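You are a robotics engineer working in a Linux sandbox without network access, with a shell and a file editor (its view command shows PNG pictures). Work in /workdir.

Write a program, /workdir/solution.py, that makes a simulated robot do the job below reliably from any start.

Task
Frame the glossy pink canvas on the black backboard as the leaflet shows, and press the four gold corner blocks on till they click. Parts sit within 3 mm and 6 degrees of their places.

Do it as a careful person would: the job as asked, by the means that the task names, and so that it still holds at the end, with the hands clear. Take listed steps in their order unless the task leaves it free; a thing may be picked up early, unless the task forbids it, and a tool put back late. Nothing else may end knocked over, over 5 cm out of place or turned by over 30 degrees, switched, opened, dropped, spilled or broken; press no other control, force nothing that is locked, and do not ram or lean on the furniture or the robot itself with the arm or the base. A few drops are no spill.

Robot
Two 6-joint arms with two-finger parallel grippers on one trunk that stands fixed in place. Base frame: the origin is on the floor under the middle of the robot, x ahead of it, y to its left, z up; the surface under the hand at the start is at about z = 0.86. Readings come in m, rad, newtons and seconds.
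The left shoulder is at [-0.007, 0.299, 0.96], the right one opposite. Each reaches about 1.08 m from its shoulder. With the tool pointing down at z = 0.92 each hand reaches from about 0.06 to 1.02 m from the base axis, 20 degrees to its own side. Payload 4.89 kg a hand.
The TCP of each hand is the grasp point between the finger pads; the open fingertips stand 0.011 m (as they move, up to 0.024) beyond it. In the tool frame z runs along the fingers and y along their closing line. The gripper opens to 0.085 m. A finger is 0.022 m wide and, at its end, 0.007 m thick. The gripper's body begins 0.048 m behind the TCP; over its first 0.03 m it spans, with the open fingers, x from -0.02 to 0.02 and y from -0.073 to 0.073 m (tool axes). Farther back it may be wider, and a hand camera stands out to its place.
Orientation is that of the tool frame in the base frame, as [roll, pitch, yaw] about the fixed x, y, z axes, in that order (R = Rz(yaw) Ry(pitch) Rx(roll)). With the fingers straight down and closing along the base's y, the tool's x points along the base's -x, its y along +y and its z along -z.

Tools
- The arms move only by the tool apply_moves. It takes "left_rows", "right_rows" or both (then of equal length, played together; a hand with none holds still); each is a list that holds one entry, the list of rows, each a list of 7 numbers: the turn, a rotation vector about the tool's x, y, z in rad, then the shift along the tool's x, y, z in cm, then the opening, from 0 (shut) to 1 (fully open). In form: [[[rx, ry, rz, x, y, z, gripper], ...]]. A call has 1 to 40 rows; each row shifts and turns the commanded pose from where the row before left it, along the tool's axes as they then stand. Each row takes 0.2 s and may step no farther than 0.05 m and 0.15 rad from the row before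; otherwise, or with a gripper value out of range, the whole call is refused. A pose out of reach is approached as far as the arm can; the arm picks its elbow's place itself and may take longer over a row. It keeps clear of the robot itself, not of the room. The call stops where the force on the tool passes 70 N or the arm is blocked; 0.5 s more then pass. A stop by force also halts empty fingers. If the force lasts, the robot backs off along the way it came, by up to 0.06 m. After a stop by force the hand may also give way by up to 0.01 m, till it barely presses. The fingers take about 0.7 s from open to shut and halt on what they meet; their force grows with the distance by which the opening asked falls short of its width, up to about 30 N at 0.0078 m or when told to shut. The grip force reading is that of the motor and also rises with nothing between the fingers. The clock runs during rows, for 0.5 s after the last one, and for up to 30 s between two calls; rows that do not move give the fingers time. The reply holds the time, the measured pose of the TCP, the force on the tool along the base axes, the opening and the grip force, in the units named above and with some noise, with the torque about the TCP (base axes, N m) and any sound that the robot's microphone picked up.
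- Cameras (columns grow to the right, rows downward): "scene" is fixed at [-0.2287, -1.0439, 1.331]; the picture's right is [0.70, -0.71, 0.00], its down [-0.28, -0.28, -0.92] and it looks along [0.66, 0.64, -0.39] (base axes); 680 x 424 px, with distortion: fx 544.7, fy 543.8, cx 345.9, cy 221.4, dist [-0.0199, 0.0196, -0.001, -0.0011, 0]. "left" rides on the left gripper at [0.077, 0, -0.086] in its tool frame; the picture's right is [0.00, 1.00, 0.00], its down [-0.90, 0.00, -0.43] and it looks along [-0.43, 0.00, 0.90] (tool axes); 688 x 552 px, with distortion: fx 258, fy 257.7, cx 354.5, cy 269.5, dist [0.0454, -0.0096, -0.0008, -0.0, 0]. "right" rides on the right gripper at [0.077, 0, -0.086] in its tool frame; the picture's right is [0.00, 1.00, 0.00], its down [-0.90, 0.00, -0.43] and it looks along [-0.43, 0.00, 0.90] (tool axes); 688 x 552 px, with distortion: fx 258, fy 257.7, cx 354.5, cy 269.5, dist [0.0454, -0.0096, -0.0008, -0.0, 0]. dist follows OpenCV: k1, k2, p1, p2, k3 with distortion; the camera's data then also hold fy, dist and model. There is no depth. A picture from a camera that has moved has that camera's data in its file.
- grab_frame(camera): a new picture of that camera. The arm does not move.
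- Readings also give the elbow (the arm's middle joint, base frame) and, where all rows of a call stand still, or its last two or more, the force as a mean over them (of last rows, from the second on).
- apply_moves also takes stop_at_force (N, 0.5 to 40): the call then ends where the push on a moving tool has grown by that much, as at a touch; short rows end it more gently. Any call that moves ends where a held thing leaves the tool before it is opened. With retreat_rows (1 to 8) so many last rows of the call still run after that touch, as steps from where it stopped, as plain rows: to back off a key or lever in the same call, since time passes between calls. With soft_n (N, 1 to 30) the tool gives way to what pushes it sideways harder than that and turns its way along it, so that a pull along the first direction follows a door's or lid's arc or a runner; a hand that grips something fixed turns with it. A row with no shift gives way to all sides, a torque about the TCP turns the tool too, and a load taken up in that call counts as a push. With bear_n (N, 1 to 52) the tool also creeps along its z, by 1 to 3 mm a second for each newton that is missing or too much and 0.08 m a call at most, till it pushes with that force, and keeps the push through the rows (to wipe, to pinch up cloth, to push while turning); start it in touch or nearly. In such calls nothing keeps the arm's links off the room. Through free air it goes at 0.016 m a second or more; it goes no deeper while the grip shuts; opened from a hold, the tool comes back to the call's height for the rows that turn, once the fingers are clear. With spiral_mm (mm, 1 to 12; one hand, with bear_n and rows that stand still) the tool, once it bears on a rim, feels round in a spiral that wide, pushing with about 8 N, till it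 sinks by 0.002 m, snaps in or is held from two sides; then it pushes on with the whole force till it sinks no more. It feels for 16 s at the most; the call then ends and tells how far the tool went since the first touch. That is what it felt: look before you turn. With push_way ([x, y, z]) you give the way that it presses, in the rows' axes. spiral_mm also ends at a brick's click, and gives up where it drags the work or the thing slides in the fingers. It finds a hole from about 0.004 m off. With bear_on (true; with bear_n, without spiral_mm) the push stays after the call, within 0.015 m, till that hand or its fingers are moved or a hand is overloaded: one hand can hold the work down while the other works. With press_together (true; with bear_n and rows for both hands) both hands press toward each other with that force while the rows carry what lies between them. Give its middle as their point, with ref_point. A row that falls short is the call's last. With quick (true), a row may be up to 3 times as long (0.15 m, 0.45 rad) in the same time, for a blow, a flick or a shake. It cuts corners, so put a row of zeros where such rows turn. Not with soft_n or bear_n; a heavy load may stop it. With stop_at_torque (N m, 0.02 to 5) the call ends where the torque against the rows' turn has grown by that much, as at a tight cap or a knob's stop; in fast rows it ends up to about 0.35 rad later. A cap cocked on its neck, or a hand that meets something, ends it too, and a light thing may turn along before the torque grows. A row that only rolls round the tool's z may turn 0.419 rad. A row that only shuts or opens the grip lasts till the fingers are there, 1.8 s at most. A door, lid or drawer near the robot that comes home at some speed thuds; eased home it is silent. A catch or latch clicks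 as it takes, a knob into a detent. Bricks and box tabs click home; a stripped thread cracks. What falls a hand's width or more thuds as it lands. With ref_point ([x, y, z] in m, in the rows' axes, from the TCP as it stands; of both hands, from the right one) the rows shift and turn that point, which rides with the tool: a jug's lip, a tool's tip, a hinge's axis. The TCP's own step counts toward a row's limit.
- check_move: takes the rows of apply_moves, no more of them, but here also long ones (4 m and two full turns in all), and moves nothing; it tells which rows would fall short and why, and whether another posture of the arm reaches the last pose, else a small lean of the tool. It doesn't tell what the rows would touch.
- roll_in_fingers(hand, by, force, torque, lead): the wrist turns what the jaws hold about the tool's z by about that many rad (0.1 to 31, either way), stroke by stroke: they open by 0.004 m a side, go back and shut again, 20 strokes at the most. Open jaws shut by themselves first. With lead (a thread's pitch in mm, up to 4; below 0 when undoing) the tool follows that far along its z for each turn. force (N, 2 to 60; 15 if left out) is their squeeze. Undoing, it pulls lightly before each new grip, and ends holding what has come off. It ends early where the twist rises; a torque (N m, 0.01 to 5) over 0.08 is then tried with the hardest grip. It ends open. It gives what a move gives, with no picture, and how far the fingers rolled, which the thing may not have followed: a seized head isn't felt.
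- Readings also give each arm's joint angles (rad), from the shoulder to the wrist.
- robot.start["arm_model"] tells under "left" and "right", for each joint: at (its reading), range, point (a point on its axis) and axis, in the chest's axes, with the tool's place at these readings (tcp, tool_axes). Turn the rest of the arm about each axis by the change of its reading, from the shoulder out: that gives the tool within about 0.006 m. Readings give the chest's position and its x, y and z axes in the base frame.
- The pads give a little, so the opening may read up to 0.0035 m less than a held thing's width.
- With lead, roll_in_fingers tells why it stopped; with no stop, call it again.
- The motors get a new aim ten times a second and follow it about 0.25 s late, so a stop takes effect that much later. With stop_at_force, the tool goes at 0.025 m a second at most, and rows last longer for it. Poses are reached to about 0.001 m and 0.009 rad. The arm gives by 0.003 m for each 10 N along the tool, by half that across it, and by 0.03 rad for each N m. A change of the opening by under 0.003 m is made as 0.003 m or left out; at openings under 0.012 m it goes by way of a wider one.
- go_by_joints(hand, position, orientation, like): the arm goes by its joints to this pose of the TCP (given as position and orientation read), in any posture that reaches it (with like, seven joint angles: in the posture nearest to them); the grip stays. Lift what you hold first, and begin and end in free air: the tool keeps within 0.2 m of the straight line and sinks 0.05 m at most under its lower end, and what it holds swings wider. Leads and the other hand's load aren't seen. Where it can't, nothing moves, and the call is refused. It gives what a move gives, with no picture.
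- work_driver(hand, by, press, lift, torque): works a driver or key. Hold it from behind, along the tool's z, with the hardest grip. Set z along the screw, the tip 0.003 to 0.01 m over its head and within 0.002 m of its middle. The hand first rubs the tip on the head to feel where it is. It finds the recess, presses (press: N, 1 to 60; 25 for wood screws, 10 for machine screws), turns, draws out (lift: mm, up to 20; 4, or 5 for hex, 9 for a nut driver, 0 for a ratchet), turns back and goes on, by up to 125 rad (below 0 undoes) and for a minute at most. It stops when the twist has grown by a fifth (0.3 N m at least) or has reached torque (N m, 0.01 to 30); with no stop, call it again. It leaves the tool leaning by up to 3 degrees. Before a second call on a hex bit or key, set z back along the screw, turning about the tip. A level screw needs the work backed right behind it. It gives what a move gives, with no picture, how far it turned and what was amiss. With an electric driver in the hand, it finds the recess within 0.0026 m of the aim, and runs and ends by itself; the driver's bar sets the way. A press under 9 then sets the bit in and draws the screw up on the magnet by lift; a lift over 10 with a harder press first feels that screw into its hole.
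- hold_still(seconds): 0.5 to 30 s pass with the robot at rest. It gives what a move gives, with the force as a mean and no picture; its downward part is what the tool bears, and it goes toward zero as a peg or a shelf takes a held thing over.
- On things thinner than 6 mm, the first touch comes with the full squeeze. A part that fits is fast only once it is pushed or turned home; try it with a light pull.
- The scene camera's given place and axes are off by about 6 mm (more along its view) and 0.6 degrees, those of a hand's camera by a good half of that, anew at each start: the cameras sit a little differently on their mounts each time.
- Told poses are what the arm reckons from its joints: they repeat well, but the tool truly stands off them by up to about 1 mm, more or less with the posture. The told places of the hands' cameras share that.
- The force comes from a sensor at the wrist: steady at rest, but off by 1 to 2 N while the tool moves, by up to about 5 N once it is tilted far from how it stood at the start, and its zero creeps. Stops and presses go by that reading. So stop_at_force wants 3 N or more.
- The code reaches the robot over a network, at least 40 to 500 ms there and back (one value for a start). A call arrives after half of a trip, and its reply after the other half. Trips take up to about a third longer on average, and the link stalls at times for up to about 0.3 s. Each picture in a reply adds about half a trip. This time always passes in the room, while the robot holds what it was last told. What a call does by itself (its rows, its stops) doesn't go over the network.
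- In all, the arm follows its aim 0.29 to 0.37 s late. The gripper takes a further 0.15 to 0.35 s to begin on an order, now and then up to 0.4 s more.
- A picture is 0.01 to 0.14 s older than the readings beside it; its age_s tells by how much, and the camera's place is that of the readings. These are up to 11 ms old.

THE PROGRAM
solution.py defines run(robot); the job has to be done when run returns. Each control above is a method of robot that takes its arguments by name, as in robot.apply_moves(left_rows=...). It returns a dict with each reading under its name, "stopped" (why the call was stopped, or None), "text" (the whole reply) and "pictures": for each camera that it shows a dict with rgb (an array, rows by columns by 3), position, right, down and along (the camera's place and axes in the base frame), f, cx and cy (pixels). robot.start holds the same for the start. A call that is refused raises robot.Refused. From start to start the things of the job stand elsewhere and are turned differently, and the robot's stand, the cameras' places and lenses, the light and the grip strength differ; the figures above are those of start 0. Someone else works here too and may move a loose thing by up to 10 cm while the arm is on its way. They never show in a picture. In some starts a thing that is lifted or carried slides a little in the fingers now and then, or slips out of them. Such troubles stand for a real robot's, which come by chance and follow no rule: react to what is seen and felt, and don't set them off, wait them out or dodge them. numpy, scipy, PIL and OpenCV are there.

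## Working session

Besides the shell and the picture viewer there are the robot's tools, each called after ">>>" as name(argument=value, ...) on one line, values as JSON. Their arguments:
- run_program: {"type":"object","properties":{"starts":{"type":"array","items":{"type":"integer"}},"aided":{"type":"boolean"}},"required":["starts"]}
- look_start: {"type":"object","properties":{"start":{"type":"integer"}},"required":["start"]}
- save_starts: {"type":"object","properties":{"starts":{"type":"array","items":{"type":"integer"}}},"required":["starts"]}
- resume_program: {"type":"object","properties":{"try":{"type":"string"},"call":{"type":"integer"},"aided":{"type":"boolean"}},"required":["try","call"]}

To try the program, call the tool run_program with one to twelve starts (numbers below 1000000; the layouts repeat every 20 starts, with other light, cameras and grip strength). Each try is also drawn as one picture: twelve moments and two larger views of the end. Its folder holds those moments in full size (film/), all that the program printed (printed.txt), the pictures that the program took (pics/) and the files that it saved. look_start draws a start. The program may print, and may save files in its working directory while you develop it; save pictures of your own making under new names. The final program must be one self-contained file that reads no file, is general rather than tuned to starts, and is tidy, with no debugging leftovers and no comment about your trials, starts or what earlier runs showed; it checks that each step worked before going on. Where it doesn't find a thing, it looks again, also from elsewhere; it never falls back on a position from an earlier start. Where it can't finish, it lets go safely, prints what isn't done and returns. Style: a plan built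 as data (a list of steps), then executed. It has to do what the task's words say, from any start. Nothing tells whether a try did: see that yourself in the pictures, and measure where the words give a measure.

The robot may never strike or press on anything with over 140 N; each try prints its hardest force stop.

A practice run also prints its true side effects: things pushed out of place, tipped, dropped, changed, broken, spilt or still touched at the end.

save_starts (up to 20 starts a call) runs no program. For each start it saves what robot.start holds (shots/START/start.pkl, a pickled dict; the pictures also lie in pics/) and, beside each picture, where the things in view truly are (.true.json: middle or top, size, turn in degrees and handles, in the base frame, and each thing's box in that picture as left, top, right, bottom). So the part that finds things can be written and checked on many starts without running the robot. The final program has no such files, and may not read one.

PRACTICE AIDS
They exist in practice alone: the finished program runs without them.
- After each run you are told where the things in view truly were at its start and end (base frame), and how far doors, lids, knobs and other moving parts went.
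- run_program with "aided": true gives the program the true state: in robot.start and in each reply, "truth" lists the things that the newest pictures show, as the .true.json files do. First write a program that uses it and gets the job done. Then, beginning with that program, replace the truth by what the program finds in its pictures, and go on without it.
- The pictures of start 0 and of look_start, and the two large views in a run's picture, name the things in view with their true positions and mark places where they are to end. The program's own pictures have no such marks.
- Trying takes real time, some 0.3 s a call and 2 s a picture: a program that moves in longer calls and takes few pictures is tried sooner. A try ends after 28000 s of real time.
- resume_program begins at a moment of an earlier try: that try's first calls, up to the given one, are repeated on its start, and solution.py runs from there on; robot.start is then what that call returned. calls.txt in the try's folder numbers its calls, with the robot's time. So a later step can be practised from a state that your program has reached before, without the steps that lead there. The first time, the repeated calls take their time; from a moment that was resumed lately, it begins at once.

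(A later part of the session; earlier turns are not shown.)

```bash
        """Close pictures of the board from three sides."""
        views = []
        for hand, headings in (("left", (-1.2,)), ("right", (0, 1.2))):
            self.park(OTHER[hand])
            for heading in headings:
                self.travel(hand, eye_on(self.board[:3, 3] + Z * 0.04, 0.24, heading, 0.25))
                views.append(self.arms.look(hand))
        return views

    def sits(self, seat, views):
        """Whether the pictures show a part in that seat."""
        shape, place = seat.kind.shape, self.board @ seat.pose
        others = [thing for thing in self.near(place) if thing[0] is not shape or gap(thing[1], place) > 0.02]
        match = locate(views, [(shape, ITSELF)], place, Part(seat.kind, place).pivot,
                       (0.002, 0.002, 0.003, 0.015, 0.015, 0.02), others)
        miss = inverse(self.sight_board(views, [(shape, match.pose)]) @ seat.pose) @ match.pose
        return match.share > SEEN and norm(miss[:2, 3]) < 0.003 and miss[2, 3] < 0.005 and norm(rotvec(miss)) < 0.08

    def review(self, seat, views):
        """Counts a seat as filled if the pictures show it so."""
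        if self.sits(seat, views):
            self.filled.append(seat)
        self.unsure = None
        return seat in self.filled

    # ------------------------------------------------------------ moving among things

    def crowding(self, points, things):
        """How much the points crowd the table, the clutter and the given things; 0 with room all round."""
        margin = np.interp(points[:, 2], (TABLE + 0.04, TABLE + 0.12), (0.008, 0.03))
        total = (np.clip(1 - self.clutter.distance(points) / margin, 0, 1) ** 2).sum()
        total += (ramp(points[:, 2], TABLE + 0.003, TABLE - 0.002) ** 2).sum()
        for shape, frame in things:
            local = carry(inverse(frame), points)
            close = ((local > shape.boxes[:, 0].min(0) - 0.004) & (local < shape.boxes[:, 1].max(0) + 0.004)).all(1)
            total += (ramp(shape.distance(local[close]), 0.004, -0.001) ** 2).sum()
        return total

    def bulk(self, hand):
        """Points on a hand and on what it holds, in the tool's frame."""
        points = hand_points(round(max(self.arms.opening(hand), self.arms.grip[hand]), 3))
        if hand in self.held:
            part, in_tool = self.held[hand]
            points = np.concatenate([points, carry(in_tool, part.kind.shape.skin)])
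        return points[::3]

    def travel(self, hand, goal):
        """Goes up, over and down to the goal, no higher than it takes to pass clear of everything."""
        arms, here, points = self.arms, self.arms.pose(hand), self.bulk(hand)
        things = self.things() + [(gripper_shape(0.06), arms.pose(OTHER[hand]))]
        lowest, routes = max(here[2, 3], goal[2, 3]), []
        if norm(here[:2, 3] - goal[:2, 3]) > 0.04:
            lowest = max(lowest, CRUISE - min((points @ end[2, :3]).min() for end in (here, goal)))
        points = np.concatenate([points, points[points[:, 2] > 0] + Z * 0.008])
        for height in np.arange(lowest, max(lowest, 1.2) + 0.01, 0.02):
            up, over = at_height(here, height), at_height(goal, height)
            for delay, turning in enumerate(([], [pose(over[:3, 3], up[:3, :3])], [pose(up[:3, 3], over[:3, :3])])):
                goals = [up, *turning, over, goal]
                crowding = sum(self.crowding(carry(frame, points), things) for frame in arms.path(hand, goals, 0.015)[1:-1])
                routes.append((crowding + 20 * (height - lowest) + 0.1 * delay, goals))
            if min(cost for cost, _ in routes) < 20 * (height + 0.02 - lowest):
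                break
        arms.move(hand, *min(routes, key=lambda route: route[0])[1], step=0.025 if hand in self.held else 0.04)
        if gap(arms.pose(hand), goal) > 0.02:
            raise Setback(f"the {hand} hand does not reach its place")

    def park(self, hand):
        if gap(self.arms.pose(hand), PARKED[hand]) > 0.02:
            self.travel(hand, PARKED[hand])

    # ------------------------------------------------------------ the canvas

    def lay_canvas(self):
        """Carries the canvas between both hands and lets it down on the riser."""
        if RISER in self.filled:
            return
        arms, part = self.arms, self.next_part(CANVASES)
        part.pose = squared_to(part.pose, yaw_of(self.board))
        things, points = self.things(part), hand_points(0.045)
        depth = min((0.005, 0.001, -0.004, -0.009), key=lambda depth: -200 * depth + sum(
            self.crowding(carry(tool, points), things) for tool in cradle(part.pose, -0.008, depth).values()))
        for hand, tool in cradle(part.pose, -0.02, depth).items():
            arms.grip[hand] = 0.045
            self.travel(hand, shifted(tool, Z * 0.07))
        views = [arms.look(hand) for hand in HANDS]
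        self.sight(part, views)
        self.sight_board(views)
        arms.move_both(cradle(shifted(part.pose, Z * 0.035), -0.008, depth))
        if arms.move_both(cradle(part.pose, -0.008, depth), step=0.003, stop_at_force=5):
            raise Setback("something is in the way beside the canvas")
        grip = CanvasGrip(arms, part.pose, depth)
        self.loose.remove(part)
        self.unsure = RISER
        try:
            grip.clamp()
            seat = self.board @ RISER.pose
            grip.go(at_height(part.pose, grip.HEIGHT), at_height(seat, grip.HEIGHT))
            for height in (0.016, 0.015, 0.015):
                views = [arms.look(hand) for hand in HANDS]
                canvas = grip.sight(views)
                goal = shifted(levelled(self.sight_board(views, [(CANVAS, canvas)]) @ RISER.pose), Z * height)
                if gap(goal, canvas) < 0.0015:
                    break
                grip.go(goal @ inverse(levelled(canvas)) @ grip.frame)
            grip.go(shifted(grip.frame, -Z * 0.013), feeling=True)
        except Setback:
            grip.put_back()
            raise
        finally:
            grip.release()
        if not self.review(RISER, [arms.look(hand) for hand in HANDS]):
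            raise Setback("the canvas does not sit on the riser")

    # ------------------------------------------------------------ picking up

    def next_part(self, kind):
        if not self.of_kind(kind):
            raise Setback(f"no {kind.name} is to be seen")
        return min(self.of_kind(kind), key=lambda part: self.best_grip(part)[0] if kind.holds else 0)

    def best_grip(self, part):
        """The grip that crowds the neighbours least: its cost, the tool's pose, the hold and the opening."""
        things, choices = self.near(part.pose, part), []
        for tool, hold, reluctance in grips(part):
            for spare, tightness in ((0.016, 0), (0.011, 1), (0.007, 3)):
                points = hand_points(hold.width + spare)
                points = np.concatenate([points, points[::3] - Z * 0.04])
                cost = reluctance + tightness + self.crowding(carry(tool, points), things)
                choices.append((cost, tool, hold, hold.width + spare))
        if not choices:
            raise Setback(f"the {part.kind.name} lies where it can't be gripped")
        return min(choices, key=lambda choice: choice[0])

    def sight(self, part, views):
        """Takes a resting part's pose from close pictures."""
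        part.pose, share, _ = locate(views, [(part.kind.shape, ITSELF)], part.pose, part.pivot, part.kind.doubt,
                                     self.near(part.pose, part))
        if share < SEEN:
            raise Setback(f"the {part.kind.name} is not where it was")

    def pick(self, part):
        """Takes a part off the table, with the hand on its side of the board; gives the hand and the hold."""
        arms = self.arms
        hand = "left" if part.pivot[1, 3] > self.board[1, 3] + (0.1 if part.kind is BARS else -0.05) else "right"
        self.park(OTHER[hand])
        _, tool, hold, arms.grip[hand] = self.best_grip(part)
        self.travel(hand, tool @ pose(-Z * 0.09))
        self.sight(part, [arms.look(hand)])
        _, tool, hold, arms.grip[hand] = self.best_grip(part)
        self.travel(hand, tool @ pose(-Z * 0.04))
        before = part.pose
        self.sight(part, [arms.look(hand)])
        tool = shifted(tool, (carry(part.pose, hold.tips) - carry(before, hold.tips)) * (1, 1, 0))
        arms.move(hand, tool @ pose(-Z * 0.03))
        if arms.feel(hand, tool) > 0.006:
            raise Setback(f"something is in the way at the {part.kind.name}")
        if arms.reading["stopped"]:
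            arms.back_off(hand, 0.001)
        self.close_on(hand, part, hold, part.pose)
        arms.back_off(hand, 0.04)
        self.regard(hand)
        return hand, hold

    def close_on(self, hand, part, hold, frame):
        width = self.arms.set_grip(hand, 0)
        if abs(width - hold.width) > 0.003:
            self.arms.set_grip(hand, max(width, hold.width) + 0.01)
            raise Setback(f"the fingers did not close on the {part.kind.name}")
        in_tool = inverse(self.arms.pose(hand)) @ frame
        line = in_tool[:3, :3] @ hold.line
        pitch = np.arctan2(-line[2], line[0])
        tips = carry(in_tool, hold.tips) * (1, 0, 1)
        axes = min((turn(Y * pitch) @ turn(X * k * QUARTER) @ hold.tool(1)[:3, :3].T for k in range(4)),
                   key=lambda axes: norm(rotvec(axes.T @ in_tool[:3, :3])))
        self.held[hand] = part, pose(tips - axes @ hold.tips, axes)

    def regard(self, hand, *more_views):
        """Sees how the part sits in the fingers; gives the picture and the part's pose."""
        part, in_tool = self.held[hand]
        view = self.arms.look(hand)
        if self.arms.opening(hand) < 0.012:
            raise Setback(f"the {part.kind.name} has slipped out")
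        frame, share, _ = locate([view, *more_views], [(part.kind.shape, ITSELF)], view.tool @ in_tool,
                                 view.tool @ pose(Z * 0.018), IN_HAND_DOUBT, self.near(view.tool), IN_HAND_SLIDE)
        if share < SEEN:
            raise Setback(f"the {part.kind.name} does not sit in the fingers as it should")
        self.held[hand] = part, inverse(view.tool) @ frame
        return view, frame

    def hand_over(self, giver):
        """Passes the part to the other hand, which takes it by the hold that sets it; gives that hand."""
        arms, taker = self.arms, OTHER[giver]
        part, in_tool = self.held[giver]
        giving = inverse(in_tool)
        hold = min((hold for hold in part.kind.holds if hold.sets),
                   key=lambda hold: hold.reluctance + abs(hold.line @ giving[:3, 2]))
        down, across = unit(giving[:3, 2] + hold.way), unit(giving[:3, 2] - hold.way) * SIDE[giver]
        axes = np.array([np.cross(across, down), -across, -down])
        taking = min((hold.tool(flip) for flip in (1, -1)), key=lambda tool: (axes @ tool[:3, 0])[0])
        points = np.concatenate([carry(tool, hand_points(0.05)) for tool in (giving, taking)])
        places = [(self.board[:3, 3] + (x, y, z), 10 * abs(x) + 10 * abs(y - 0.2) + 30 * z)
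                  for x in (0.02, -0.03, 0.07) for y in (0.2, 0.15, 0.25, 0) for z in (0.11, 0.14, 0.18)]
        shown = min(((pose(place - axes @ hold.tips, axes), cost) for place, cost in places),
                    key=lambda item: item[1] + self.crowding(carry(item[0], points), self.things()))[0]
        self.travel(giver, shown @ giving)
        frame = self.regard(giver)[1]
        arms.grip[taker] = hold.width + 0.02
        self.travel(taker, frame @ taking @ pose(-Z * 0.1))
        arms.move(taker, frame @ taking @ pose(-Z * 0.035), step=0.02)
        view = arms.look(taker)
        frame, share, _ = locate([view], [(part.kind.shape, ITSELF)], self.regard(giver, view)[1],
                                 view.tool @ pose(Z * 0.055), (0.003, 0.003, 0.002, 0.015, 0.015, 0.015))
        if share < SEEN or arms.feel(taker, frame @ taking) > 0.004:
            raise Setback(f"the {taker} hand does not get at the {part.kind.name}")
        self.close_on(taker, part, hold, frame)
        del self.held[giver]
        arms.set_grip(giver, arms.opening(giver) + 0.022)
        arms.back_off(giver, 0.07)
        self.park(giver)
        return taker

    # ------------------------------------------------------------ setting in

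    def set_part(self, seat):
        """Fetches a bar or a block and lets it down on the pegs of its seat."""
        if seat in self.filled:
            return
        arms, part = self.arms, self.next_part(seat.kind)
        hand, hold = self.pick(part)
        if not hold.sets:
            hand = self.hand_over(hand)
        arms.snapped, self.unsure = False, seat
        self.insert(hand, seat)
        if arms.snapped:
            self.clicked.add(seat)
        self.let_go(hand, 0.011)
        arms.back_off(hand, 0.04)
        if not self.review(seat, [arms.look(hand)]):
            self.unsure = seat
            raise Setback(f"the {part.kind.name} does not sit in its place")

    def handiest_turn(self, hand, seat):
        """The seat's pose, turned to suit the wrist and the room, and so that the camera sees it from outside."""
        def cost(place):
            tool = self.board @ place @ inverse(self.held[hand][1])
            heading = abs(swing_and_heading(tool)[1])
            inside = tool[:3, 0] @ self.board[:3, :3] @ seat.outward < -0.5
            return heading + 100 * (heading > HEADING_LIMIT) + 2 * inside + self.crowding(carry(tool, hand_points(0.04)), [])

        return min((seat.pose @ flat(0, 0, 0, k * 2 * np.pi / seat.turns) for k in range(seat.turns)), key=cost)

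    def aim(self, hand, place):
        """Looks at the held part and the board; gives the part's pose in its place's frame and the tool's goal."""
        view, frame = self.regard(hand)
        goal = levelled(self.sight_board([view], [(self.held[hand][0].kind.shape, frame)]) @ place)
        return inverse(goal) @ frame, goal @ inverse(self.held[hand][1])

    def insert(self, hand, seat):
        arms, place, name = self.arms, self.handiest_turn(hand, seat), seat.kind.name
        high, low = Z * (BLOCK_HEIGHT + 0.012), Z * (seat.peg + 0.004)
        aside = self.board[:3, :3] @ seat.outward * 0.005
        self.travel(hand, shifted(self.board @ place @ inverse(self.held[hand][1]), high + aside))
        for spiral in (3, 4, 5):
            goal = self.aim(hand, place)[1]
            arms.move(hand, shifted(goal, high + aside), step=0.02)
            if arms.feel(hand, shifted(goal, low + aside)) > 0.004:
                raise Setback(f"something is in the {name}'s way")
            for _ in range(4):
                miss, goal = self.aim(hand, place)
                off, askew = norm(miss[:2, 3]), norm(rotvec(miss))
                if off > 0.012 or askew > 0.09:
                    break
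                if off < 0.0009 and askew < 0.02:
                    break
                arms.feel(hand, shifted(goal, low))
            if off < 0.012 and askew < 0.09:
                arms.feel(hand, shifted(goal, -Z * 0.003))
                if arms.pose(hand)[2, 3] - goal[2, 3] > seat.peg - 0.006:
                    arms.bear(hand, 12, spiral_mm=spiral)
                miss = self.aim(hand, place)[0]
                if norm(miss[:2, 3]) < 0.004 and miss[2, 3] < seat.peg - 0.005 and norm(rotvec(miss)) < 0.08:
                    return
            arms.move(hand, shifted(arms.pose(hand), low), step=0.004)
            arms.move(hand, shifted(arms.pose(hand), aside), shifted(arms.pose(hand), high - low + aside), step=0.01)
        raise Setback(f"the {name} does not go on")

    def let_go(self, hand, spare):
        self.loose.remove(self.held.pop(hand)[0])
        self.arms.set_grip(hand, self.arms.opening(hand) + spare)

    def press(self, seat):
        """Presses a corner block down with the shut fingers till it clicks."""
        if seat in self.clicked or self.presses.count(seat) == 2:
            return
        arms = self.arms
        hand = min(HANDS, key=lambda hand: gap(arms.pose(hand), self.board @ seat.pose))
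        self.park(OTHER[hand])
        heading, arms.grip[hand] = swing_and_heading(arms.pose(hand))[1], 0

        def over_block(height):
            return pose(carry(self.board @ seat.pose, Z * (BLOCK_HEIGHT + height + tip_reach(0))), pointing(heading))

        self.travel(hand, over_block(0.03))
        arms.set_grip(hand, 0)
        self.sight_board([arms.look(hand)])
        arms.snapped = False
        if arms.feel(hand, over_block(-0.003), 4) > 0.016:
            raise Setback("the corner block stands too high")
        for force in (24, 34, 45):
            if not arms.snapped:
                arms.bear(hand, force)
        self.presses.append(seat)
        if arms.snapped:
            self.clicked.add(seat)
        arms.back_off(hand, 0.06)
        if seat not in self.clicked:
            raise Setback("the corner block does not click")

    def inspect(self):
        """Looks the finished frame over; a seat that is not filled well has to be filled again."""
        views = self.look_at_board()
        amiss = [seat for seat in self.filled if not self.sits(seat, views)]
        if amiss:
            self.filled.remove(amiss[-1])
            self.unsure = amiss[-1]
            raise Setback(f"a {amiss[-1].kind.name} does not sit in its place")

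    # ------------------------------------------------------------ clearing the hands

    def put_down(self, hand):
        """Sets the held part down on free table, well away from the board, and lets go."""
        arms, (part, in_tool) = self.arms, self.held[hand]
        axis = max(np.concatenate([in_tool[:3, :3].T, -in_tool[:3, :3].T]), key=lambda axis: axis[2])
        upright = pose(axes=turn(np.cross(axis, Z)))
        skin = carry(upright @ in_tool, part.kind.shape.skin)
        room = np.concatenate([carry(upright, hand_points(0.06)), skin * (1.3, 2, 1) - Z * 0.006])
        tools = [pose((x, SIDE[hand] * y, TABLE + skin[:, 2].max()), pointing(heading))
                 for x in self.board[0, 3] + np.arange(0, 0.3, 0.04) for y in np.arange(-0.2, 0.45, 0.04) for heading in (0, 1.5)]
        tools.sort(key=lambda tool: self.crowding(carry(tool, room), self.things()) + 3 * gap(tool, arms.pose(hand))
                   + 60 * max(0, 0.26 - gap(tool, self.board)))
        for tool in tools[:21:10]:
            self.travel(hand, shifted(tool, Z * (CRUISE - TABLE)) @ upright)
            if arms.feel(hand, shifted(tool, -Z * 0.004) @ upright, 4) < 0.012:
                break
        self.let_go(hand, 0.016)

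    def free_hands(self):
        """Lets go of everything safely and takes both hands away."""
        arms = self.arms
        for hand in sorted(HANDS, key=lambda hand: hand in self.held):
            if hand in self.held and arms.opening(hand) > 0.012:
                self.put_down(hand)
            self.held.pop(hand, None)
            if gap(arms.pose(hand), PARKED[hand]) > 0.02:
                if arms.pose(hand)[2, 3] < 1.1:
                    arms.back_off(hand, 0.05)
                if self.clutter:
                    self.park(hand)
                else:
                    arms.move(hand, at_height(arms.pose(hand), 1.18), PARKED[hand])


class CanvasGrip:
    """The canvas clamped lightly between the finger edges of both hands."""
    PUSH, STIFFNESS, HEIGHT = 5.0, 900.0, TABLE + 0.06

    def __init__(self, arms, frame, depth):
        self.arms, self.frame, self.home, self.depth, self.squeeze = arms, frame, frame, depth, -0.008
        self.idle = 0.0
        arms.play({hand: [arms.pose(hand)] for hand in HANDS}, rest=3)
        self.idle = self.push()

    def push(self):
        return (self.arms.force("left") - self.arms.force("right")) @ self.frame[:3, 1] / 2 - self.idle

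    def shift(self, frames, **options):
        tools = [cradle(frame, self.squeeze, self.depth) for frame in frames]
        paths = {hand: [self.arms.pose(hand)] + [tool[hand] for tool in tools] for hand in HANDS}
        self.frame = frames[-1]
        return self.arms.play(paths, **options)

    def clamp(self):
        """Closes in till the push is right."""
        for _ in range(8):
            if abs(self.push() - self.PUSH) < 1:
                return
            if self.squeeze > 0.014:
                break
            self.squeeze += np.clip((self.PUSH - self.push()) / self.STIFFNESS, -0.002, 0.005)
            self.shift([self.frame], rest=3)
        raise Setback("the canvas is not between the hands")

    def go(self, *goals, feeling=False):
        """Carries the canvas slowly through the goals, minding the push on the way."""
        for goal in goals:
            start, change = self.frame, inverse(self.frame) @ goal
            count = int(max(gap(start, goal) / 0.004, norm(rotvec(change)) / 0.02)) + 1
            frames = [start @ pose(change[:3, 3] * t, turn(rotvec(change) * t)) for t in np.arange(1, count + 1) / count]
            if feeling:
                self.shift(frames, stop_at_force=5)
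                return
            for first in range(0, count, 15):
                self.shift(frames[first:first + 15], rest=3)
                self.clamp()

    def sight(self, views):
        """The canvas's pose; it gives a little between the hands."""
        shapes = [Shape([slab(CANVAS_SIDE, CANVAS_SIDE - give, 0, CANVAS_HEIGHT)]) for give in np.arange(0, 0.011, 0.002)]
        match = max((fit(views, [(shape, ITSELF)], self.frame, (0.003, 0.003, 0.002, 0.02, 0.02, 0.02)) for shape in shapes),
                    key=lambda match: match.share)
        if match.share < SEEN:
            raise Setback("the canvas has slipped")
        return match.pose

    def put_back(self):
        if self.push() > 2:
            self.go(at_height(self.frame, self.HEIGHT), at_height(self.home, self.HEIGHT))
            self.go(self.home, feeling=True)

    def release(self):
        for shift in (lambda side: self.frame[:3, 1] * side * (0.006 + max(self.squeeze, 0) / 2), lambda side: Z * 0.07):
            self.arms.move_both({hand: shifted(self.arms.pose(hand), shift(side)) for hand, side in SIDE.items()}, step=0.01)


# ---------------------------------------------------------------- the plan

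class Step(NamedTuple):
    """A step of the plan; one whose work is done already does nothing."""
    words: str
    action: Callable
    arguments: tuple = ()


PLAN = [Step("clear the hands", Job.free_hands),
        Step("find the parts", Job.survey),
        Step("lay the canvas on the riser", Job.lay_canvas),
        *(Step(f"set the {name} bar", Job.set_part, (seat,)) for name, seat in SIDES.items()),
        *(Step(f"{verb} the {name} block", action, (seat,))
          for name, seat in CORNERS.items() for verb, action in (("set", Job.set_part), ("press", Job.press))),
        Step("check the frame", Job.inspect),
        Step("take the hands away", Job.free_hands)]
TRIES_PER_STEP = 4


def execute(job, plan):
    """Runs the steps in order; gives the one that met with a setback, if any."""
    for step in plan:
        try:
            step.action(job, *step.arguments)
        except Setback as setback:
            print(f"Setback while trying to {step.words}: {setback}.")
            return step
    return None


def run(robot):
    job, failures = Job(robot), []
    while (step := execute(job, PLAN)) and failures.count(step) < TRIES_PER_STEP - 1:
        failures.append(step)
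    if step:
        execute(job, PLAN[-1:])
        print("Not done:", "; ".join(later.words for later in PLAN[PLAN.index(step):-1]))
    elif len(job.clicked) < len(CORNERS):
        print("Not done: no click was heard at", ", ".join(name for name, seat in CORNERS.items() if seat not in job.clicked))
    else:
        print("The canvas is framed and the four corner blocks have clicked.")
E
python3 - <<'E'
s=open('/workdir/dev/hooks.py').read()
s=s.replace("TRUTH = []\n","""TRUTH = []
CALLS = [0]
_print, LOG = print, [None]
def print(*a):
    if LOG[0] is None: return _print(*a)
    _print(*a, file=LOG[0], flush=True)
    if str(a[0]).startswith(('Setback', 'Not done', 'The canvas', 'Trace', 'cpu')): _print(*a)
""",1)
s=s.replace("pic = self.reading['pictures'][hand]","pic = {k: x for k, x in self.reading['pictures'][hand].items() if k != 'rgb'}")
s=s.replace("dict(pic=pic, hand=hand,","dict(pic=pic, hand=hand, call=CALLS[0],")
s=s.replace("if VERBOSE[0]: print('   look', COUNT[0], hand)","if VERBOSE[0]: print('   look', COUNT[0], hand, 'call', CALLS[0])")
s=s.replace("extra = [l for","extra = [l[:16] if l.startswith('stopped in row') and 'as was asked' in l else l for")
s=s.replace("print('   t%.0f' % r['clock'],","print('   t%.0f c%d' % (r['clock'], CALLS[0]),")
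open('/workdir/dev/hooks.py','w').write(s)
s=open('/workdir/dev/hooks2.py').read()
s=s.replace("out, share = _locate(views, parts, frame, pivot, doubt, others, wide); DEPTH[0] -= 1","m = _locate(views, parts, frame, pivot, doubt, others, wide); DEPTH[0] -= 1; out, share = m[:2]")
s=s.replace("'%.2f' % share, fmt(out), 'moved', fmt(inverse(frame) @ out), versus(parts[0][0], out), '%.1fs' % (time.process_time() - t))\n    return out, share","'%.2f n%d' % m[1:], fmt(out), 'moved %.1f %.1f' % (gap(frame, out) * 1000, np.degrees(norm(rotvec(inverse(frame) @ out)))), versus(parts[0][0], out))\n    return m")
s=s.replace("out, share = _fit(views, parts, start, *a, **k)","m = _fit(views, parts, start, *a, **k); out, share = m[:2]")
s=s.replace("'%.2f' % share, fmt(out), versus(parts[0][0], out))\n    return out, share","'%.2f n%d' % m[1:], fmt(out), versus(parts[0][0], out))\n    return m")
s=s.replace("CALLS = [0]\n","")
s=s.replace("'insert', 'misfit', 'set_bar', 'set_block',","'insert', 'sits', 'set_part',")
s=s.replace("if name in ('misfit',): print('   misfit %.2f' % r)","if name in ('sits',): print('   sits', r)")
s=s.replace("PLAN[:] = [(w, SWAP.get(s, s), a) for w, s, a in PLAN]","PLAN[:] = [Step(w, SWAP.get(s, s), a) for w, s, a in PLAN]")
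s=s.replace("    t = time.process_time()\n    try: _run","    t = time.process_time(); LOG[0] = open('log.txt', 'w')\n    try: _run")
s=s.replace("fmt(x.pose) if isinstance(x, Part) else ''","fmt(x.pose) if isinstance(x, (Part, Seat)) else ''")
s=s.replace("'tyaw %s tilt %s'","'T %s %s'").replace("err %s tyaw %s tilt %s","err %s T %s %s")
open('/workdir/dev/hooks2.py','w').write(s)
s=open('/workdir/dev/off.py').read()
s=s.replace("a=Arms(FakeRobot(d['reading']));","a=Arms(FakeRobot(d['reading']))\n    if 'rgb' not in d['pic']: d['pic']['rgb']=cv2.imread(rundir(run)+'/pics/%03d_%s.png'%(d['call'],d['hand']))[:,:,::-1].copy()\n   ")
open('/workdir/dev/off.py','w').write(s)
E
cat > lg.sh <<'E'
#!/bin/bash
# lg.sh run [level]: digest of a log
d=$(ls -d /workdir/runs/$1 /workdir/runs/$1_* 2>/dev/null| head -1); f=$d/log.txt
case ${2:-1} in
 0) grep -E "^(>> (survey|put)|Setback|Not done|The canvas|Trace|cpu|  File|[A-Za-z]*Error)" $f;;
 1) grep -vE "^   look|^  L find |^  F find_board|best_grip|grip cost|genexpr|^   t[0-9]" $f;;
 2) grep -vE "^   look|^  L find |^  F find_board|best_grip|grip cost|genexpr" $f;;
esac | sed 's/frame backboard/board/; s/corner block/block/; s/frame bar/bar/; s/glossy pink //; s/stop_at_force/saf/; s/  */ /g; s/\[ /[/g; s/ \]/]/g'
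E
./build.sh hooks.py p4_job.py hooks2.py; python3 - <<'E'
import cv2,pickle,numpy as np
d=pickle.load(open('/workdir/runs/011_start0/v001.pkl','rb')); im=cv2.imread('/workdir/runs/011_start0/pics/002_left.png')[:,:,::-1]; print(abs(im.astype(int)-d['pic']['rgb']).max())
E
python3 t1.py | tail -22 | cut -c1-150; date
```

```text
0
bar [ 394.5 -346.2  854.5] rpy[  0.   -0.1 177.3] err [-0.5  4.8 -5.5] T -3.0 0
bar [ 400.2 -384.7  854.6] rpy[-0.2  0.   0.2] err [-0.8  5.4 -5.4] T 0.0 0
bar [ 441.9 -441.9  853.9] rpy[ -0.1  -0.  168.2] err [-1.1  5.1 -6.1] T -12.0 0
bar [ 405.3 -300.3  854.6] rpy[0.  0.1 0.2] err [-0.7  4.7 -5.4] T 0.0 0
corner block [329.6 171.9 870.4] rpy[ 6.2 85.1 70.7] err [-0.2 -2.4 -0.2] T -116.0 84
corner block [531.2 297.8 868.8] rpy[  5.3  84.1 -76.6] err [-1.8 -5.3 -1.3] T 98.0 84
corner block [632.2 -56.9 872.8] rpy[10.2 84.5 49.4] err [ 0.2 -1.   2.5] T -141.0 84
holder [515.5  87.7 860.5] rpy[ 0.   0.1 89.9] err [-1.5 -2.2  0.5] T -90.0 0
>> best_grip [ 394.5 -346.2  854.5] rpy[  0.   -0.1 177.3] t1 call 0
   grip cost 3.3 [ 394.6 -346.2  913.8] rpy[-180.    -0.1  177.3] [0.     0.     0.0355] 0.024999999999999998 0.0s
>> best_grip [ 400.2 -384.7  854.6] rpy[-0.2  0.   0.2] t1 call 0
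   grip cost 3.5 [ 400.2 -384.6  914. ] rpy[-180.    -0.  -179.8] [0.     0.     0.0355] 0.024999999999999998 0.0s
>> best_grip [ 441.9 -441.9  853.9] rpy[ -0.1  -0.  168.2] t1 call 0
   grip cost 11.2 [ 403.4 -433.9  915.8] rpy[180.   22.9 168.2] [0.03   0.     0.0355] 0.034 0.0s
>> best_grip [ 405.3 -300.3  854.6] rpy[0.  0.1 0.2] t1 call 0
   grip cost 0.0 [ 405.3 -300.4  914. ] rpy[-180.    -0.1 -179.8] [0.     0.     0.0355] 0.034 0.0s
>> best_grip [329.6 171.9 870.4] rpy[ 6.2 85.1 70.7] t1 call 0
   grip cost 0.3 [337.8 189.1 893.9] rpy[-180.     4.9 -115.5] [0.002 0.    0.021] 0.036000000000000004 0.2s
>> best_grip [531.2 297.8 868.8] rpy[  5.3  84.1 -76.6] t1 call 0
   grip cost 4.5 [529.6 284.  891.4] rpy[171.4  -5.5  98.1] [0.002 0.    0.011] 0.036000000000000004 0.2s
>> best_grip [632.2 -56.9 872.8] rpy[10.2 84.5 49.4] t1 call 0
   grip cost 0.1 [646.8 -45.  896.5] rpy[-180.     5.4 -140.8] [0.002 0.    0.021] 0.036000000000000004 0.1s
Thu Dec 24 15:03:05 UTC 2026
```

>>> run_program(starts=[1,2,4,5,6,7,8,9], aided=true)

```text
start 1: the program ran to its end; ended at 848 s after 329 calls; force stops 0; side effects: none; picture: runs/012_start1/film.png
truly, at the start (base frame, m): frame backboard middle [0.478, -0.006, 0.876], turned -88.0 degrees; glossy pink canvas middle [0.411, 0.213, 0.899], turned -97.0 degrees; frame bar middle [0.445, -0.155, 0.883], turned 4.0 degrees; frame bar middle [0.42, -0.206, 0.883], turned 1.0 degrees; frame bar middle [0.446, -0.242, 0.883], turned -1.0 degrees; frame bar middle [0.488, -0.283, 0.883], turned 1.0 degrees; corner block middle [0.481, 0.369, 0.873], turned 22.0 degrees; corner block middle [0.565, 0.296, 0.878], turned -4.0 degrees; corner block middle [0.676, 0.015, 0.873], turned 16.0 degrees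; corner block middle [0.551, 0.19, 0.878], turned -2.0 degrees; stir stick middle [0.648, 0.327, 0.937], turned -35.0 degrees; corner block holder middle [0.54, 0.234, 0.87], turned -94.0 degrees; stir stick middle [0.654, 0.376, 0.937], turned -157.0 degrees; brush case lid middle [0.736, -0.347, 0.898], turned to -0.0 degrees (shut 0.0, open 105.0); stir stick middle [0.693, 0.347, 0.937], turned 82.0 degrees; alcohol spray bottle trigger middle [0.67, 0.491, 1.04], turned to -0.0 degrees (shut 0.0, open 20.0)
truly, at the end (base frame, m): frame backboard middle [0.477, -0.006, 0.876], turned -89.0 degrees; glossy pink canvas middle [0.477, -0.006, 0.892], turned -89.0 degrees; frame bar middle [0.476, 0.085, 0.892], turned 1.0 degrees; frame bar middle [0.386, -0.007, 0.892], turned -89.0 degrees; frame bar middle [0.568, -0.005, 0.892], turned -89.0 degrees; frame bar middle [0.478, -0.097, 0.892], turned 1.0 degrees; corner block middle [0.387, -0.098, 0.898], turned 93.0 degrees; corner block middle [0.385, 0.084, 0.898], turned 91.0 degrees; corner block middle [0.569, -0.096, 0.898], turned -178.0 degrees; corner block middle [0.567, 0.086, 0.898], turned 1.0 degrees; framing leaflet middle [0.478, -0.567, 0.993], turned -103.0 degrees; alcohol spray bottle trigger middle [0.67, 0.491, 1.04], turned to -0.0 degrees (shut 0.0, open 20.0); painting block middle [0.411, 0.213, 0.875], turned -97.0 degrees; stir stick middle [0.654, 0.376, 0.937], turned -157.0 degrees; stir stick middle [0.648, 0.327, 0.937], turned -35.0 degrees; alcohol spray bottle middle [0.66, 0.52, 0.972], turned 110.0 degrees
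truly, parts that move: brush case lid turns from 0 (shut) to 105 (open) degrees: -0 at the start, -0 to -0 on the way, -0 at the end; alcohol spray bottle trigger turns from 0 (shut) to 20 (open) degrees: -0 at the start, -0 to -0 on the way, -0 at the end; heat gun switch slides from 0 (shut) to 12 (open) mm: 0 at the start, 0 to 0 on the way, 0 at the end
The canvas is framed and the four corner blocks have clicked.
cpu 169 calls 329 looks 118

start 2: the program ran to its end; ended at 484 s after 256 calls; force stops 0; side effects: none; picture: runs/012_start2/film.png
truly, at the start (base frame, m): frame backboard middle [0.457, -0.106, 0.876], turned -92.0 degrees; glossy pink canvas middle [0.427, 0.12, 0.899], turned -87.0 degrees; frame bar middle [0.48, -0.247, 0.883], turned -6.0 degrees; frame bar middle [0.502, -0.296, 0.883], turned 4.0 degrees; frame bar middle [0.441, -0.342, 0.883], turned 1.0 degrees; frame bar middle [0.45, -0.406, 0.883], turned -1.0 degrees; corner block middle [0.491, 0.345, 0.873], turned 59.0 degrees; corner block middle [0.473, 0.269, 0.873], turned 124.0 degrees; corner block middle [0.649, -0.123, 0.873], turned -27.0 degrees; corner block middle [0.72, 0.033, 0.873], turned 62.0 degrees; corner block holder middle [0.567, 0.14, 0.87], turned -90.0 degrees; stir stick middle [0.648, 0.227, 0.937], turned -35.0 degrees; stir stick middle [0.654, 0.276, 0.937], turned -157.0 degrees; dust pick middle [0.655, 0.08, 0.865], turned 94.0 degrees; stir stick middle [0.693, 0.247, 0.937], turned 82.0 degrees; stick pot middle [0.665, 0.25, 0.895], turned 90.0 degrees
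truly, at the end (base frame, m): frame backboard middle [0.456, -0.107, 0.876], turned -92.0 degrees; glossy pink canvas middle [0.457, -0.107, 0.892], turned -92.0 degrees; frame bar middle [0.366, -0.103, 0.892], turned 88.0 degrees; frame bar middle [0.459, -0.016, 0.892], turned -2.0 degrees; frame bar middle [0.547, -0.109, 0.892], turned 88.0 degrees; frame bar middle [0.454, -0.197, 0.892], turned -2.0 degrees; corner block middle [0.491, 0.345, 0.873], turned 59.0 degrees; corner block middle [0.473, 0.269, 0.873], turned 124.0 degrees; corner block middle [0.649, -0.123, 0.873], turned -27.0 degrees; corner block middle [0.72, 0.033, 0.873], turned 62.0 degrees; alcohol spray bottle trigger middle [0.67, 0.391, 1.04], turned to -0.0 degrees (shut 0.0, open 20.0); framing leaflet middle [0.485, -0.665, 0.993], turned -101.0 degrees; alcohol spray bottle middle [0.66, 0.42, 0.972], turned 110.0 degrees; stir stick middle [0.654, 0.276, 0.937], turned -157.0 degrees; stir stick middle [0.648, 0.227, 0.937], turned -35.0 degrees; painting block middle [0.427, 0.12, 0.875], turned -87.0 degrees
truly, parts that move: brush case lid turns from 0 (shut) to 105 (open) degrees: -0 at the start, -0 to -0 on the way, -0 at the end; alcohol spray bottle trigger turns from 0 (shut) to 20 (open) degrees: -0 at the start, -0 to -0 on the way, -0 at the end; heat gun switch slides from 0 (shut) to 12 (open) mm: 0 at the start, 0 to 0 on the way, 0 at the end
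Setback while trying to set the near right block: the left hand does not reach its place.
Setback while trying to set the near right block: the left hand does not reach its place.
Setback while trying to set the near right block: the left hand does not reach its place.
Setback while trying to set the near right block: the left hand does not reach its place.
Not done: set the near right block; press the near right block; set the far right block; press the far right block; set the far left block; press the far left block; set the near left block; press the near left block; check the frame
cpu 96 calls 256 looks 121

start 4: the program ran to its end; ended at 477 s after 233 calls; force stops 0; side effects: none; picture: runs/012_start4/film.png
truly, at the start (base frame, m): frame backboard middle [0.405, -0.147, 0.876], turned -88.0 degrees; glossy pink canvas middle [0.388, 0.065, 0.899], turned -90.0 degrees; frame bar middle [0.45, -0.287, 0.883], turned 7.0 degrees; frame bar middle [0.454, -0.344, 0.883], turned -7.0 degrees; frame bar middle [0.457, -0.421, 0.883], turned 10.0 degrees; frame bar middle [0.402, -0.476, 0.883], turned 179.0 degrees; corner block middle [0.656, -0.022, 0.873], turned 80.0 degrees; corner block middle [0.413, 0.258, 0.873], turned -178.0 degrees; corner block middle [0.335, 0.215, 0.873], turned -164.0 degrees; corner block middle [0.58, -0.123, 0.873], turned -62.0 degrees; painting block middle [0.388, 0.065, 0.875], turned -90.0 degrees; corner block holder middle [0.517, 0.09, 0.87], turned -90.0 degrees; dust pick middle [0.605, 0.03, 0.865], turned 94.0 degrees; stir stick middle [0.604, 0.226, 0.937], turned -157.0 degrees; stick pot middle [0.615, 0.2, 0.895], turned 90.0 degrees; alcohol spray bottle trigger middle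 [0.62, 0.341, 1.04], turned to -0.0 degrees (shut 0.0, open 20.0)
truly, at the end (base frame, m): frame backboard middle [0.405, -0.147, 0.876], turned -88.0 degrees; glossy pink canvas middle [0.405, -0.147, 0.892], turned -88.0 degrees; frame bar middle [0.496, -0.144, 0.892], turned -88.0 degrees; frame bar middle [0.402, -0.056, 0.892], turned 2.0 degrees; frame bar middle [0.314, -0.15, 0.892], turned -88.0 degrees; frame bar middle [0.402, -0.476, 0.883], turned 179.0 degrees; corner block middle [0.656, -0.022, 0.873], turned 80.0 degrees; corner block middle [0.58, -0.123, 0.873], turned -62.0 degrees; alcohol spray bottle trigger middle [0.62, 0.341, 1.04], turned to -0.0 degrees (shut 0.0, open 20.0); alcohol spray bottle middle [0.61, 0.37, 0.972], turned 110.0 degrees; stir stick middle [0.604, 0.226, 0.937], turned -157.0 degrees; framing leaflet middle [0.428, -0.732, 0.993], turned -104.0 degrees; stir stick middle [0.598, 0.177, 0.937], turned -35.0 degrees; stir stick middle [0.643, 0.197, 0.937], turned 82.0 degrees; brush case lid middle [0.686, -0.497, 0.898], turned to -0.0 degrees (shut 0.0, open 105.0); stick pot middle [0.615, 0.2, 0.895], turned 90.0 degrees
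truly, parts that move: alcohol spray bottle trigger turns from 0 (shut) to 20 (open) degrees: -0 at the start, -0 to -0 on the way, -0 at the end; brush case lid turns from 0 (shut) to 105 (open) degrees: -0 at the start, -0 to -0 on the way, -0 at the end; heat gun switch slides from 0 (shut) to 12 (open) mm: 0 at the start, 0 to 0 on the way, 0 at the end
Setback while trying to set the right bar: the right hand does not reach its place.
Setback while trying to set the right bar: the right hand does not reach its place.
Setback while trying to set the right bar: the right hand does not reach its place.
Setback while trying to set the right bar: the right hand does not reach its place.
Not done: set the right bar; set the near right block; press the near right block; set the far right block; press the far right block; set the far left block; press the far left block; set the near left block; press the near left block; check the frame
cpu 93 calls 233 looks 112

start 5: the program ran to its end; ended at 425 s after 213 calls; force stops 0; side effects: none; picture: runs/012_start5/film.png
truly, at the start (base frame, m): frame backboard middle [0.49, 0.053, 0.876], turned -7.0 degrees; glossy pink canvas middle [0.478, 0.261, 0.899], turned -90.0 degrees; frame bar middle [0.522, -0.088, 0.883], turned -2.0 degrees; frame bar middle [0.501, -0.153, 0.883], turned -175.0 degrees; frame bar middle [0.528, -0.2, 0.883], turned -2.0 degrees; frame bar middle [0.485, -0.254, 0.883], turned 5.0 degrees; corner block middle [0.7, 0.09, 0.873], turned -78.0 degrees; corner block middle [0.758, 0.206, 0.873], turned -144.0 degrees; corner block middle [0.503, 0.432, 0.873], turned 91.0 degrees; corner block middle [0.584, 0.263, 0.877], turned -130.0 degrees; painting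 block middle [0.478, 0.261, 0.875], turned -90.0 degrees; stir stick middle [0.698, 0.377, 0.937], turned -35.0 degrees; corner block holder middle [0.617, 0.29, 0.87], turned -90.0 degrees; stir stick middle [0.704, 0.426, 0.937], turned -157.0 degrees; stir stick middle [0.743, 0.397, 0.937], turned 82.0 degrees; stick pot middle [0.715, 0.4, 0.895], turned 90.0 degrees
truly, at the end (base frame, m): frame backboard middle [0.477, 0.034, 0.876], turned 4.0 degrees; glossy pink canvas middle [0.477, 0.033, 0.892], turned -87.0 degrees; frame bar middle [0.471, 0.124, 0.892], turned 4.0 degrees; frame bar middle [0.568, 0.04, 0.892], turned -86.0 degrees; frame bar middle [0.387, 0.027, 0.892], turned 94.0 degrees; frame bar middle [0.484, -0.057, 0.892], turned 4.0 degrees; corner block middle [0.7, 0.09, 0.873], turned -78.0 degrees; corner block middle [0.758, 0.206, 0.873], turned -144.0 degrees; corner block middle [0.503, 0.432, 0.873], turned 91.0 degrees; corner block middle [0.655, 0.175, 0.873], turned 176.0 degrees; dust pick middle [0.705, 0.23, 0.865], turned 94.0 degrees; stir stick middle [0.698, 0.377, 0.937], turned -35.0 degrees; painting block middle [0.478, 0.261, 0.875], turned -90.0 degrees; corner block holder middle [0.617, 0.29, 0.87], turned -90.0 degrees; stir stick middle [0.743, 0.397, 0.937], turned 82.0 degrees; stir stick middle [0.704, 0.426, 0.937], turned -157.0 degrees
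truly, parts that move: brush case lid turns from 0 (shut) to 105 (open) degrees: -0 at the start, -0 to -0 on the way, -0 at the end; alcohol spray bottle trigger turns from 0 (shut) to 20 (open) degrees: -0 at the start, -0 to -0 on the way, -0 at the end
Setback while trying to set the near right block: the backboard is not where it was.
Setback while trying to clear the hands: the right hand does not reach its place.
Setback while trying to clear the hands: the right hand does not reach its place.
Setback while trying to clear the hands: the right hand does not reach its place.
Setback while trying to clear the hands: the right hand does not reach its place.
Setback while trying to take the hands away: the right hand does not reach its place.
Not done: clear the hands; find the parts; lay the canvas on the riser; set the left bar; set the far bar; set the near bar; set the right bar; set the near right block; press the near right block; set the far right block; press the far right block; set the far left block; press the far left block; set the near left block; press the near left block; check the frame
cpu 72 calls 213 looks 79

start 6: the program ran to its end; ended at 621 s after 294 calls; force stops 0; side effects: none; picture: runs/012_start6/film.png
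truly, at the start (base frame, m): frame backboard middle [0.5, -0.146, 0.876], turned -176.0 degrees; glossy pink canvas middle [0.463, 0.065, 0.899], turned -99.0 degrees; frame bar middle [0.52, -0.301, 0.883], turned 1.0 degrees; frame bar middle [0.494, -0.347, 0.883], turned 2.0 degrees; frame bar middle [0.49, -0.394, 0.883], turned 1.0 degrees; frame bar middle [0.565, -0.443, 0.883], turned 177.0 degrees; corner block middle [0.733, 0.118, 0.873], turned -3.0 degrees; corner block middle [0.458, 0.225, 0.873], turned 23.0 degrees; corner block middle [0.75, -0.002, 0.877], turned -123.0 degrees; corner block middle [0.695, -0.12, 0.873], turned -74.0 degrees; painting block middle [0.463, 0.065, 0.875], turned -99.0 degrees; brush case lid middle [0.786, -0.497, 0.898], turned to -0.0 degrees (shut 0.0, open 105.0); brush case middle [0.792, -0.496, 0.874], turned 109.0 degrees; corner block holder middle [0.617, 0.09, 0.87], turned -90.0 degrees; framing leaflet middle [0.527, -0.717, 0.993], turned -103.0 degrees; stir stick middle [0.698, 0.177, 0.937], turned -35.0 degrees
truly, at the end (base frame, m): frame backboard middle [0.494, -0.145, 0.876], turned -178.0 degrees; glossy pink canvas middle [0.494, -0.145, 0.892], turned -88.0 degrees; frame bar middle [0.491, -0.054, 0.892], turned 1.0 degrees; frame bar middle [0.585, -0.142, 0.892], turned -88.0 degrees; frame bar middle [0.403, -0.147, 0.892], turned -88.0 degrees; frame bar middle [0.497, -0.236, 0.892], turned -178.0 degrees; corner block middle [0.733, 0.118, 0.873], turned -3.0 degrees; corner block middle [0.405, -0.238, 0.898], turned 90.0 degrees; corner block middle [0.75, -0.002, 0.877], turned -123.0 degrees; corner block middle [0.695, -0.12, 0.873], turned -74.0 degrees; alcohol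 spray bottle trigger middle [0.72, 0.341, 1.04], turned to -0.0 degrees (shut 0.0, open 20.0); framing leaflet middle [0.527, -0.717, 0.993], turned -103.0 degrees; alcohol spray bottle middle [0.71, 0.37, 0.972], turned 110.0 degrees
truly, parts that move: brush case lid turns from 0 (shut) to 105 (open) degrees: -0 at the start, -0 to -0 on the way, -0 at the end; alcohol spray bottle trigger turns from 0 (shut) to 20 (open) degrees: -0 at the start, -0 to -0 on the way, -0 at the end; heat gun switch slides from 0 (shut) to 12 (open) mm: 0 at the start, 0 to 0 on the way, 0 at the end
Setback while trying to set the far right block: the left hand does not reach its place.
Setback while trying to set the far right block: the left hand does not reach its place.
Setback while trying to set the far right block: the left hand does not reach its place.
Setback while trying to set the far right block: the left hand does not reach its place.
Not done: set the far right block; press the far right block; set the far left block; press the far left block; set the near left block; press the near left block; check the frame
cpu 114 calls 294 looks 131

start 7: the program ran to its end; ended at 894 s after 442 calls; force stops 0; side effects: none; picture: runs/012_start7/film.png
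truly, at the start (base frame, m): frame backboard middle [0.447, -0.002, 0.876], turned -89.0 degrees; glossy pink canvas middle [0.413, 0.231, 0.899], turned -97.0 degrees; frame bar middle [0.437, -0.155, 0.883], turned 0.0 degrees; frame bar middle [0.455, -0.195, 0.883], turned 0.0 degrees; frame bar middle [0.436, -0.244, 0.883], turned 5.0 degrees; frame bar middle [0.482, -0.296, 0.883], turned -5.0 degrees; corner block middle [0.415, 0.386, 0.873], turned 176.0 degrees; corner block middle [0.591, 0.433, 0.873], turned 51.0 degrees; corner block middle [0.682, 0.051, 0.873], turned -124.0 degrees; corner block middle [0.642, -0.051, 0.873], turned -170.0 degrees; stir stick middle [0.648, 0.327, 0.937], turned -35.0 degrees; corner block holder middle [0.567, 0.24, 0.87], turned -90.0 degrees; painting block middle [0.413, 0.231, 0.875], turned -97.0 degrees; stir stick middle [0.654, 0.376, 0.937], turned -157.0 degrees; stir stick middle [0.693, 0.347, 0.937], turned 82.0 degrees; dust pick middle [0.655, 0.18, 0.865], turned 94.0 degrees
truly, at the end (base frame, m): frame backboard middle [0.448, -0.004, 0.876], turned -89.0 degrees; glossy pink canvas middle [0.448, -0.003, 0.892], turned -89.0 degrees; frame bar middle [0.539, -0.004, 0.892], turned -89.0 degrees; frame bar middle [0.357, -0.006, 0.892], turned -90.0 degrees; frame bar middle [0.447, 0.086, 0.892], turned 1.0 degrees; frame bar middle [0.449, -0.095, 0.892], turned 1.0 degrees; corner block middle [0.358, -0.096, 0.898], turned 91.0 degrees; corner block middle [0.356, 0.086, 0.898], turned 90.0 degrees; corner block middle [0.538, 0.088, 0.898], turned 1.0 degrees; corner block middle [0.54, -0.094, 0.898], turned -178.0 degrees; framing leaflet middle [0.47, -0.554, 0.993], turned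 -103.0 degrees; alcohol spray bottle trigger middle [0.67, 0.491, 1.04], turned to -0.0 degrees (shut 0.0, open 20.0); painting block middle [0.413, 0.231, 0.875], turned -97.0 degrees; stir stick middle [0.654, 0.376, 0.937], turned -157.0 degrees; stir stick middle [0.648, 0.327, 0.937], turned -35.0 degrees; alcohol spray bottle middle [0.66, 0.52, 0.972], turned 110.0 degrees
truly, parts that move: alcohol spray bottle trigger turns from 0 (shut) to 20 (open) degrees: -0 at the start, -0 to -0 on the way, -0 at the end; brush case lid turns from 0 (shut) to 105 (open) degrees: -0 at the start, -0 to -0 on the way, -0 at the end
Setback while trying to set the near bar: stopped in row 3 (right hand): the held thing left the tool; the commanded pose is now the measured one.
Setback while trying to set the near left block: the right hand does not get at the corner block.
The canvas is framed and the four corner blocks have clicked.
cpu 190 calls 442 looks 171

start 8: the program ran to its end; ended at 898 s after 434 calls; force stops 0; side effects: none; picture: runs/012_start8/film.png
truly, at the start (base frame, m): frame backboard middle [0.407, 0.014, 0.876], turned 1.0 degrees; glossy pink canvas middle [0.377, 0.23, 0.899], turned -94.0 degrees; frame bar middle [0.601, -0.016, 0.883], turned -90.0 degrees; frame bar middle [0.428, -0.206, 0.883], turned 12.0 degrees; frame bar middle [0.397, -0.145, 0.883], turned 178.0 degrees; frame bar middle [0.396, -0.279, 0.883], turned 12.0 degrees; corner block middle [0.618, 0.172, 0.879], turned -144.0 degrees; corner block middle [0.53, 0.396, 0.873], turned -47.0 degrees; corner block middle [0.631, 0.238, 0.879], turned -158.0 degrees; corner block middle [0.515, 0.342, 0.878], turned 102.0 degrees; stir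 stick middle [0.598, 0.327, 0.937], turned -35.0 degrees; alcohol spray bottle trigger middle [0.62, 0.491, 1.04], turned to -0.0 degrees (shut 0.0, open 20.0); stir stick middle [0.604, 0.376, 0.937], turned -157.0 degrees; stir stick middle [0.643, 0.347, 0.937], turned 82.0 degrees; corner block holder middle [0.517, 0.24, 0.87], turned -90.0 degrees; stick pot middle [0.615, 0.35, 0.895], turned 90.0 degrees
truly, at the end (base frame, m): frame backboard middle [0.411, 0.017, 0.876], turned 1.0 degrees; glossy pink canvas middle [0.412, 0.017, 0.892], turned -89.0 degrees; frame bar middle [0.413, -0.074, 0.892], turned -178.0 degrees; frame bar middle [0.502, 0.019, 0.892], turned -89.0 degrees; frame bar middle [0.408, 0.108, 0.892], turned -179.0 degrees; frame bar middle [0.32, 0.015, 0.892], turned -89.0 degrees; corner block middle [0.322, -0.076, 0.898], turned 91.0 degrees; corner block middle [0.5, 0.11, 0.898], turned 2.0 degrees; corner block middle [0.504, -0.072, 0.898], turned -179.0 degrees; corner block middle [0.519, 0.353, 0.878], turned 142.0 degrees; framing leaflet middle [0.419, -0.58, 0.993], turned -104.0 degrees; alcohol spray bottle trigger middle [0.62, 0.491, 1.04], turned to -0.0 degrees (shut 0.0, open 20.0); stir stick middle [0.604, 0.376, 0.937], turned -157.0 degrees; stir stick middle [0.598, 0.327, 0.937], turned -35.0 degrees; alcohol spray bottle middle [0.61, 0.52, 0.972], turned 110.0 degrees; painting block middle [0.377, 0.23, 0.875], turned -94.0 degrees
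truly, parts that move: alcohol spray bottle trigger turns from 0 (shut) to 20 (open) degrees: -0 at the start, -0 to -0 on the way, -0 at the end; brush case lid turns from 0 (shut) to 105 (open) degrees: -0 at the start, -0 to -0 on the way, -0 at the end
Setback while trying to set the near left block: the fingers did not close on the corner block.
Setback while trying to set the near left block: the fingers did not close on the corner block.
Setback while trying to set the near left block: the fingers did not close on the corner block.
Setback while trying to set the near left block: the fingers did not close on the corner block.
Not done: set the near left block; press the near left block; check the frame
cpu 152 calls 434 looks 175

start 9: the program ran to its end; ended at 914 s after 346 calls; force stops 0; side effects: none; picture: runs/012_start9/film.png
truly, at the start (base frame, m): frame backboard middle [0.45, -0.041, 0.876], turned -95.0 degrees; glossy pink canvas middle [0.446, 0.18, 0.899], turned -93.0 degrees; frame bar middle [0.481, -0.198, 0.883], turned 6.0 degrees; frame bar middle [0.44, -0.254, 0.883], turned 1.0 degrees; frame bar middle [0.448, -0.297, 0.883], turned -1.0 degrees; frame bar middle [0.425, -0.34, 0.883], turned 1.0 degrees; corner block middle [0.704, 0.029, 0.873], turned -41.0 degrees; corner block middle [0.632, 0.164, 0.879], turned -176.0 degrees; corner block middle [0.453, 0.375, 0.873], turned 75.0 degrees; corner block middle [0.638, -0.055, 0.873], turned 65.0 degrees; stir stick middle [0.648, 0.277, 0.937], turned -35.0 degrees; corner block holder middle [0.567, 0.19, 0.87], turned -90.0 degrees; painting block middle [0.446, 0.18, 0.875], turned -93.0 degrees; stir stick middle [0.654, 0.326, 0.937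], turned -157.0 degrees; stir stick middle [0.693, 0.297, 0.937], turned 82.0 degrees; dust pick middle [0.655, 0.13, 0.865], turned 1.0 degrees
truly, at the end (base frame, m): frame backboard middle [0.453, -0.037, 0.876], turned -94.0 degrees; glossy pink canvas middle [0.453, -0.037, 0.892], turned -94.0 degrees; frame bar middle [0.46, 0.054, 0.892], turned -4.0 degrees; frame bar middle [0.544, -0.043, 0.892], turned 86.0 degrees; frame bar middle [0.362, -0.03, 0.892], turned 86.0 degrees; frame bar middle [0.446, -0.128, 0.892], turned -4.0 degrees; corner block middle [0.369, 0.061, 0.898], turned 85.0 degrees; corner block middle [0.356, -0.121, 0.898], turned 85.0 degrees; corner block middle [0.55, 0.047, 0.898], turned -4.0 degrees; corner block middle [0.537, -0.134, 0.898], turned 177.0 degrees; framing leaflet middle [0.466, -0.632, 0.993], turned -104.0 degrees; alcohol spray bottle trigger middle [0.67, 0.441, 1.04], turned to -0.0 degrees (shut 0.0, open 20.0); alcohol spray bottle middle [0.66, 0.47, 0.972], turned 110.0 degrees; stir stick middle [0.654, 0.326, 0.937], turned -157.0 degrees; painting block middle [0.446, 0.18, 0.875], turned -93.0 degrees; stir stick middle [0.648, 0.277, 0.937], turned -35.0 degrees
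truly, parts that move: alcohol spray bottle trigger turns from 0 (shut) to 20 (open) degrees: -0 at the start, -0 to -0 on the way, -0 at the end; brush case lid turns from 0 (shut) to 105 (open) degrees: -0 at the start, -0 to -0 on the way, -0 at the end; heat gun switch slides from 0 (shut) to 12 (open) mm: 0 at the start, 0 to 0 on the way, 0 at the end
The canvas is framed and the four corner blocks have clicked.
cpu 164 calls 346 looks 124
```

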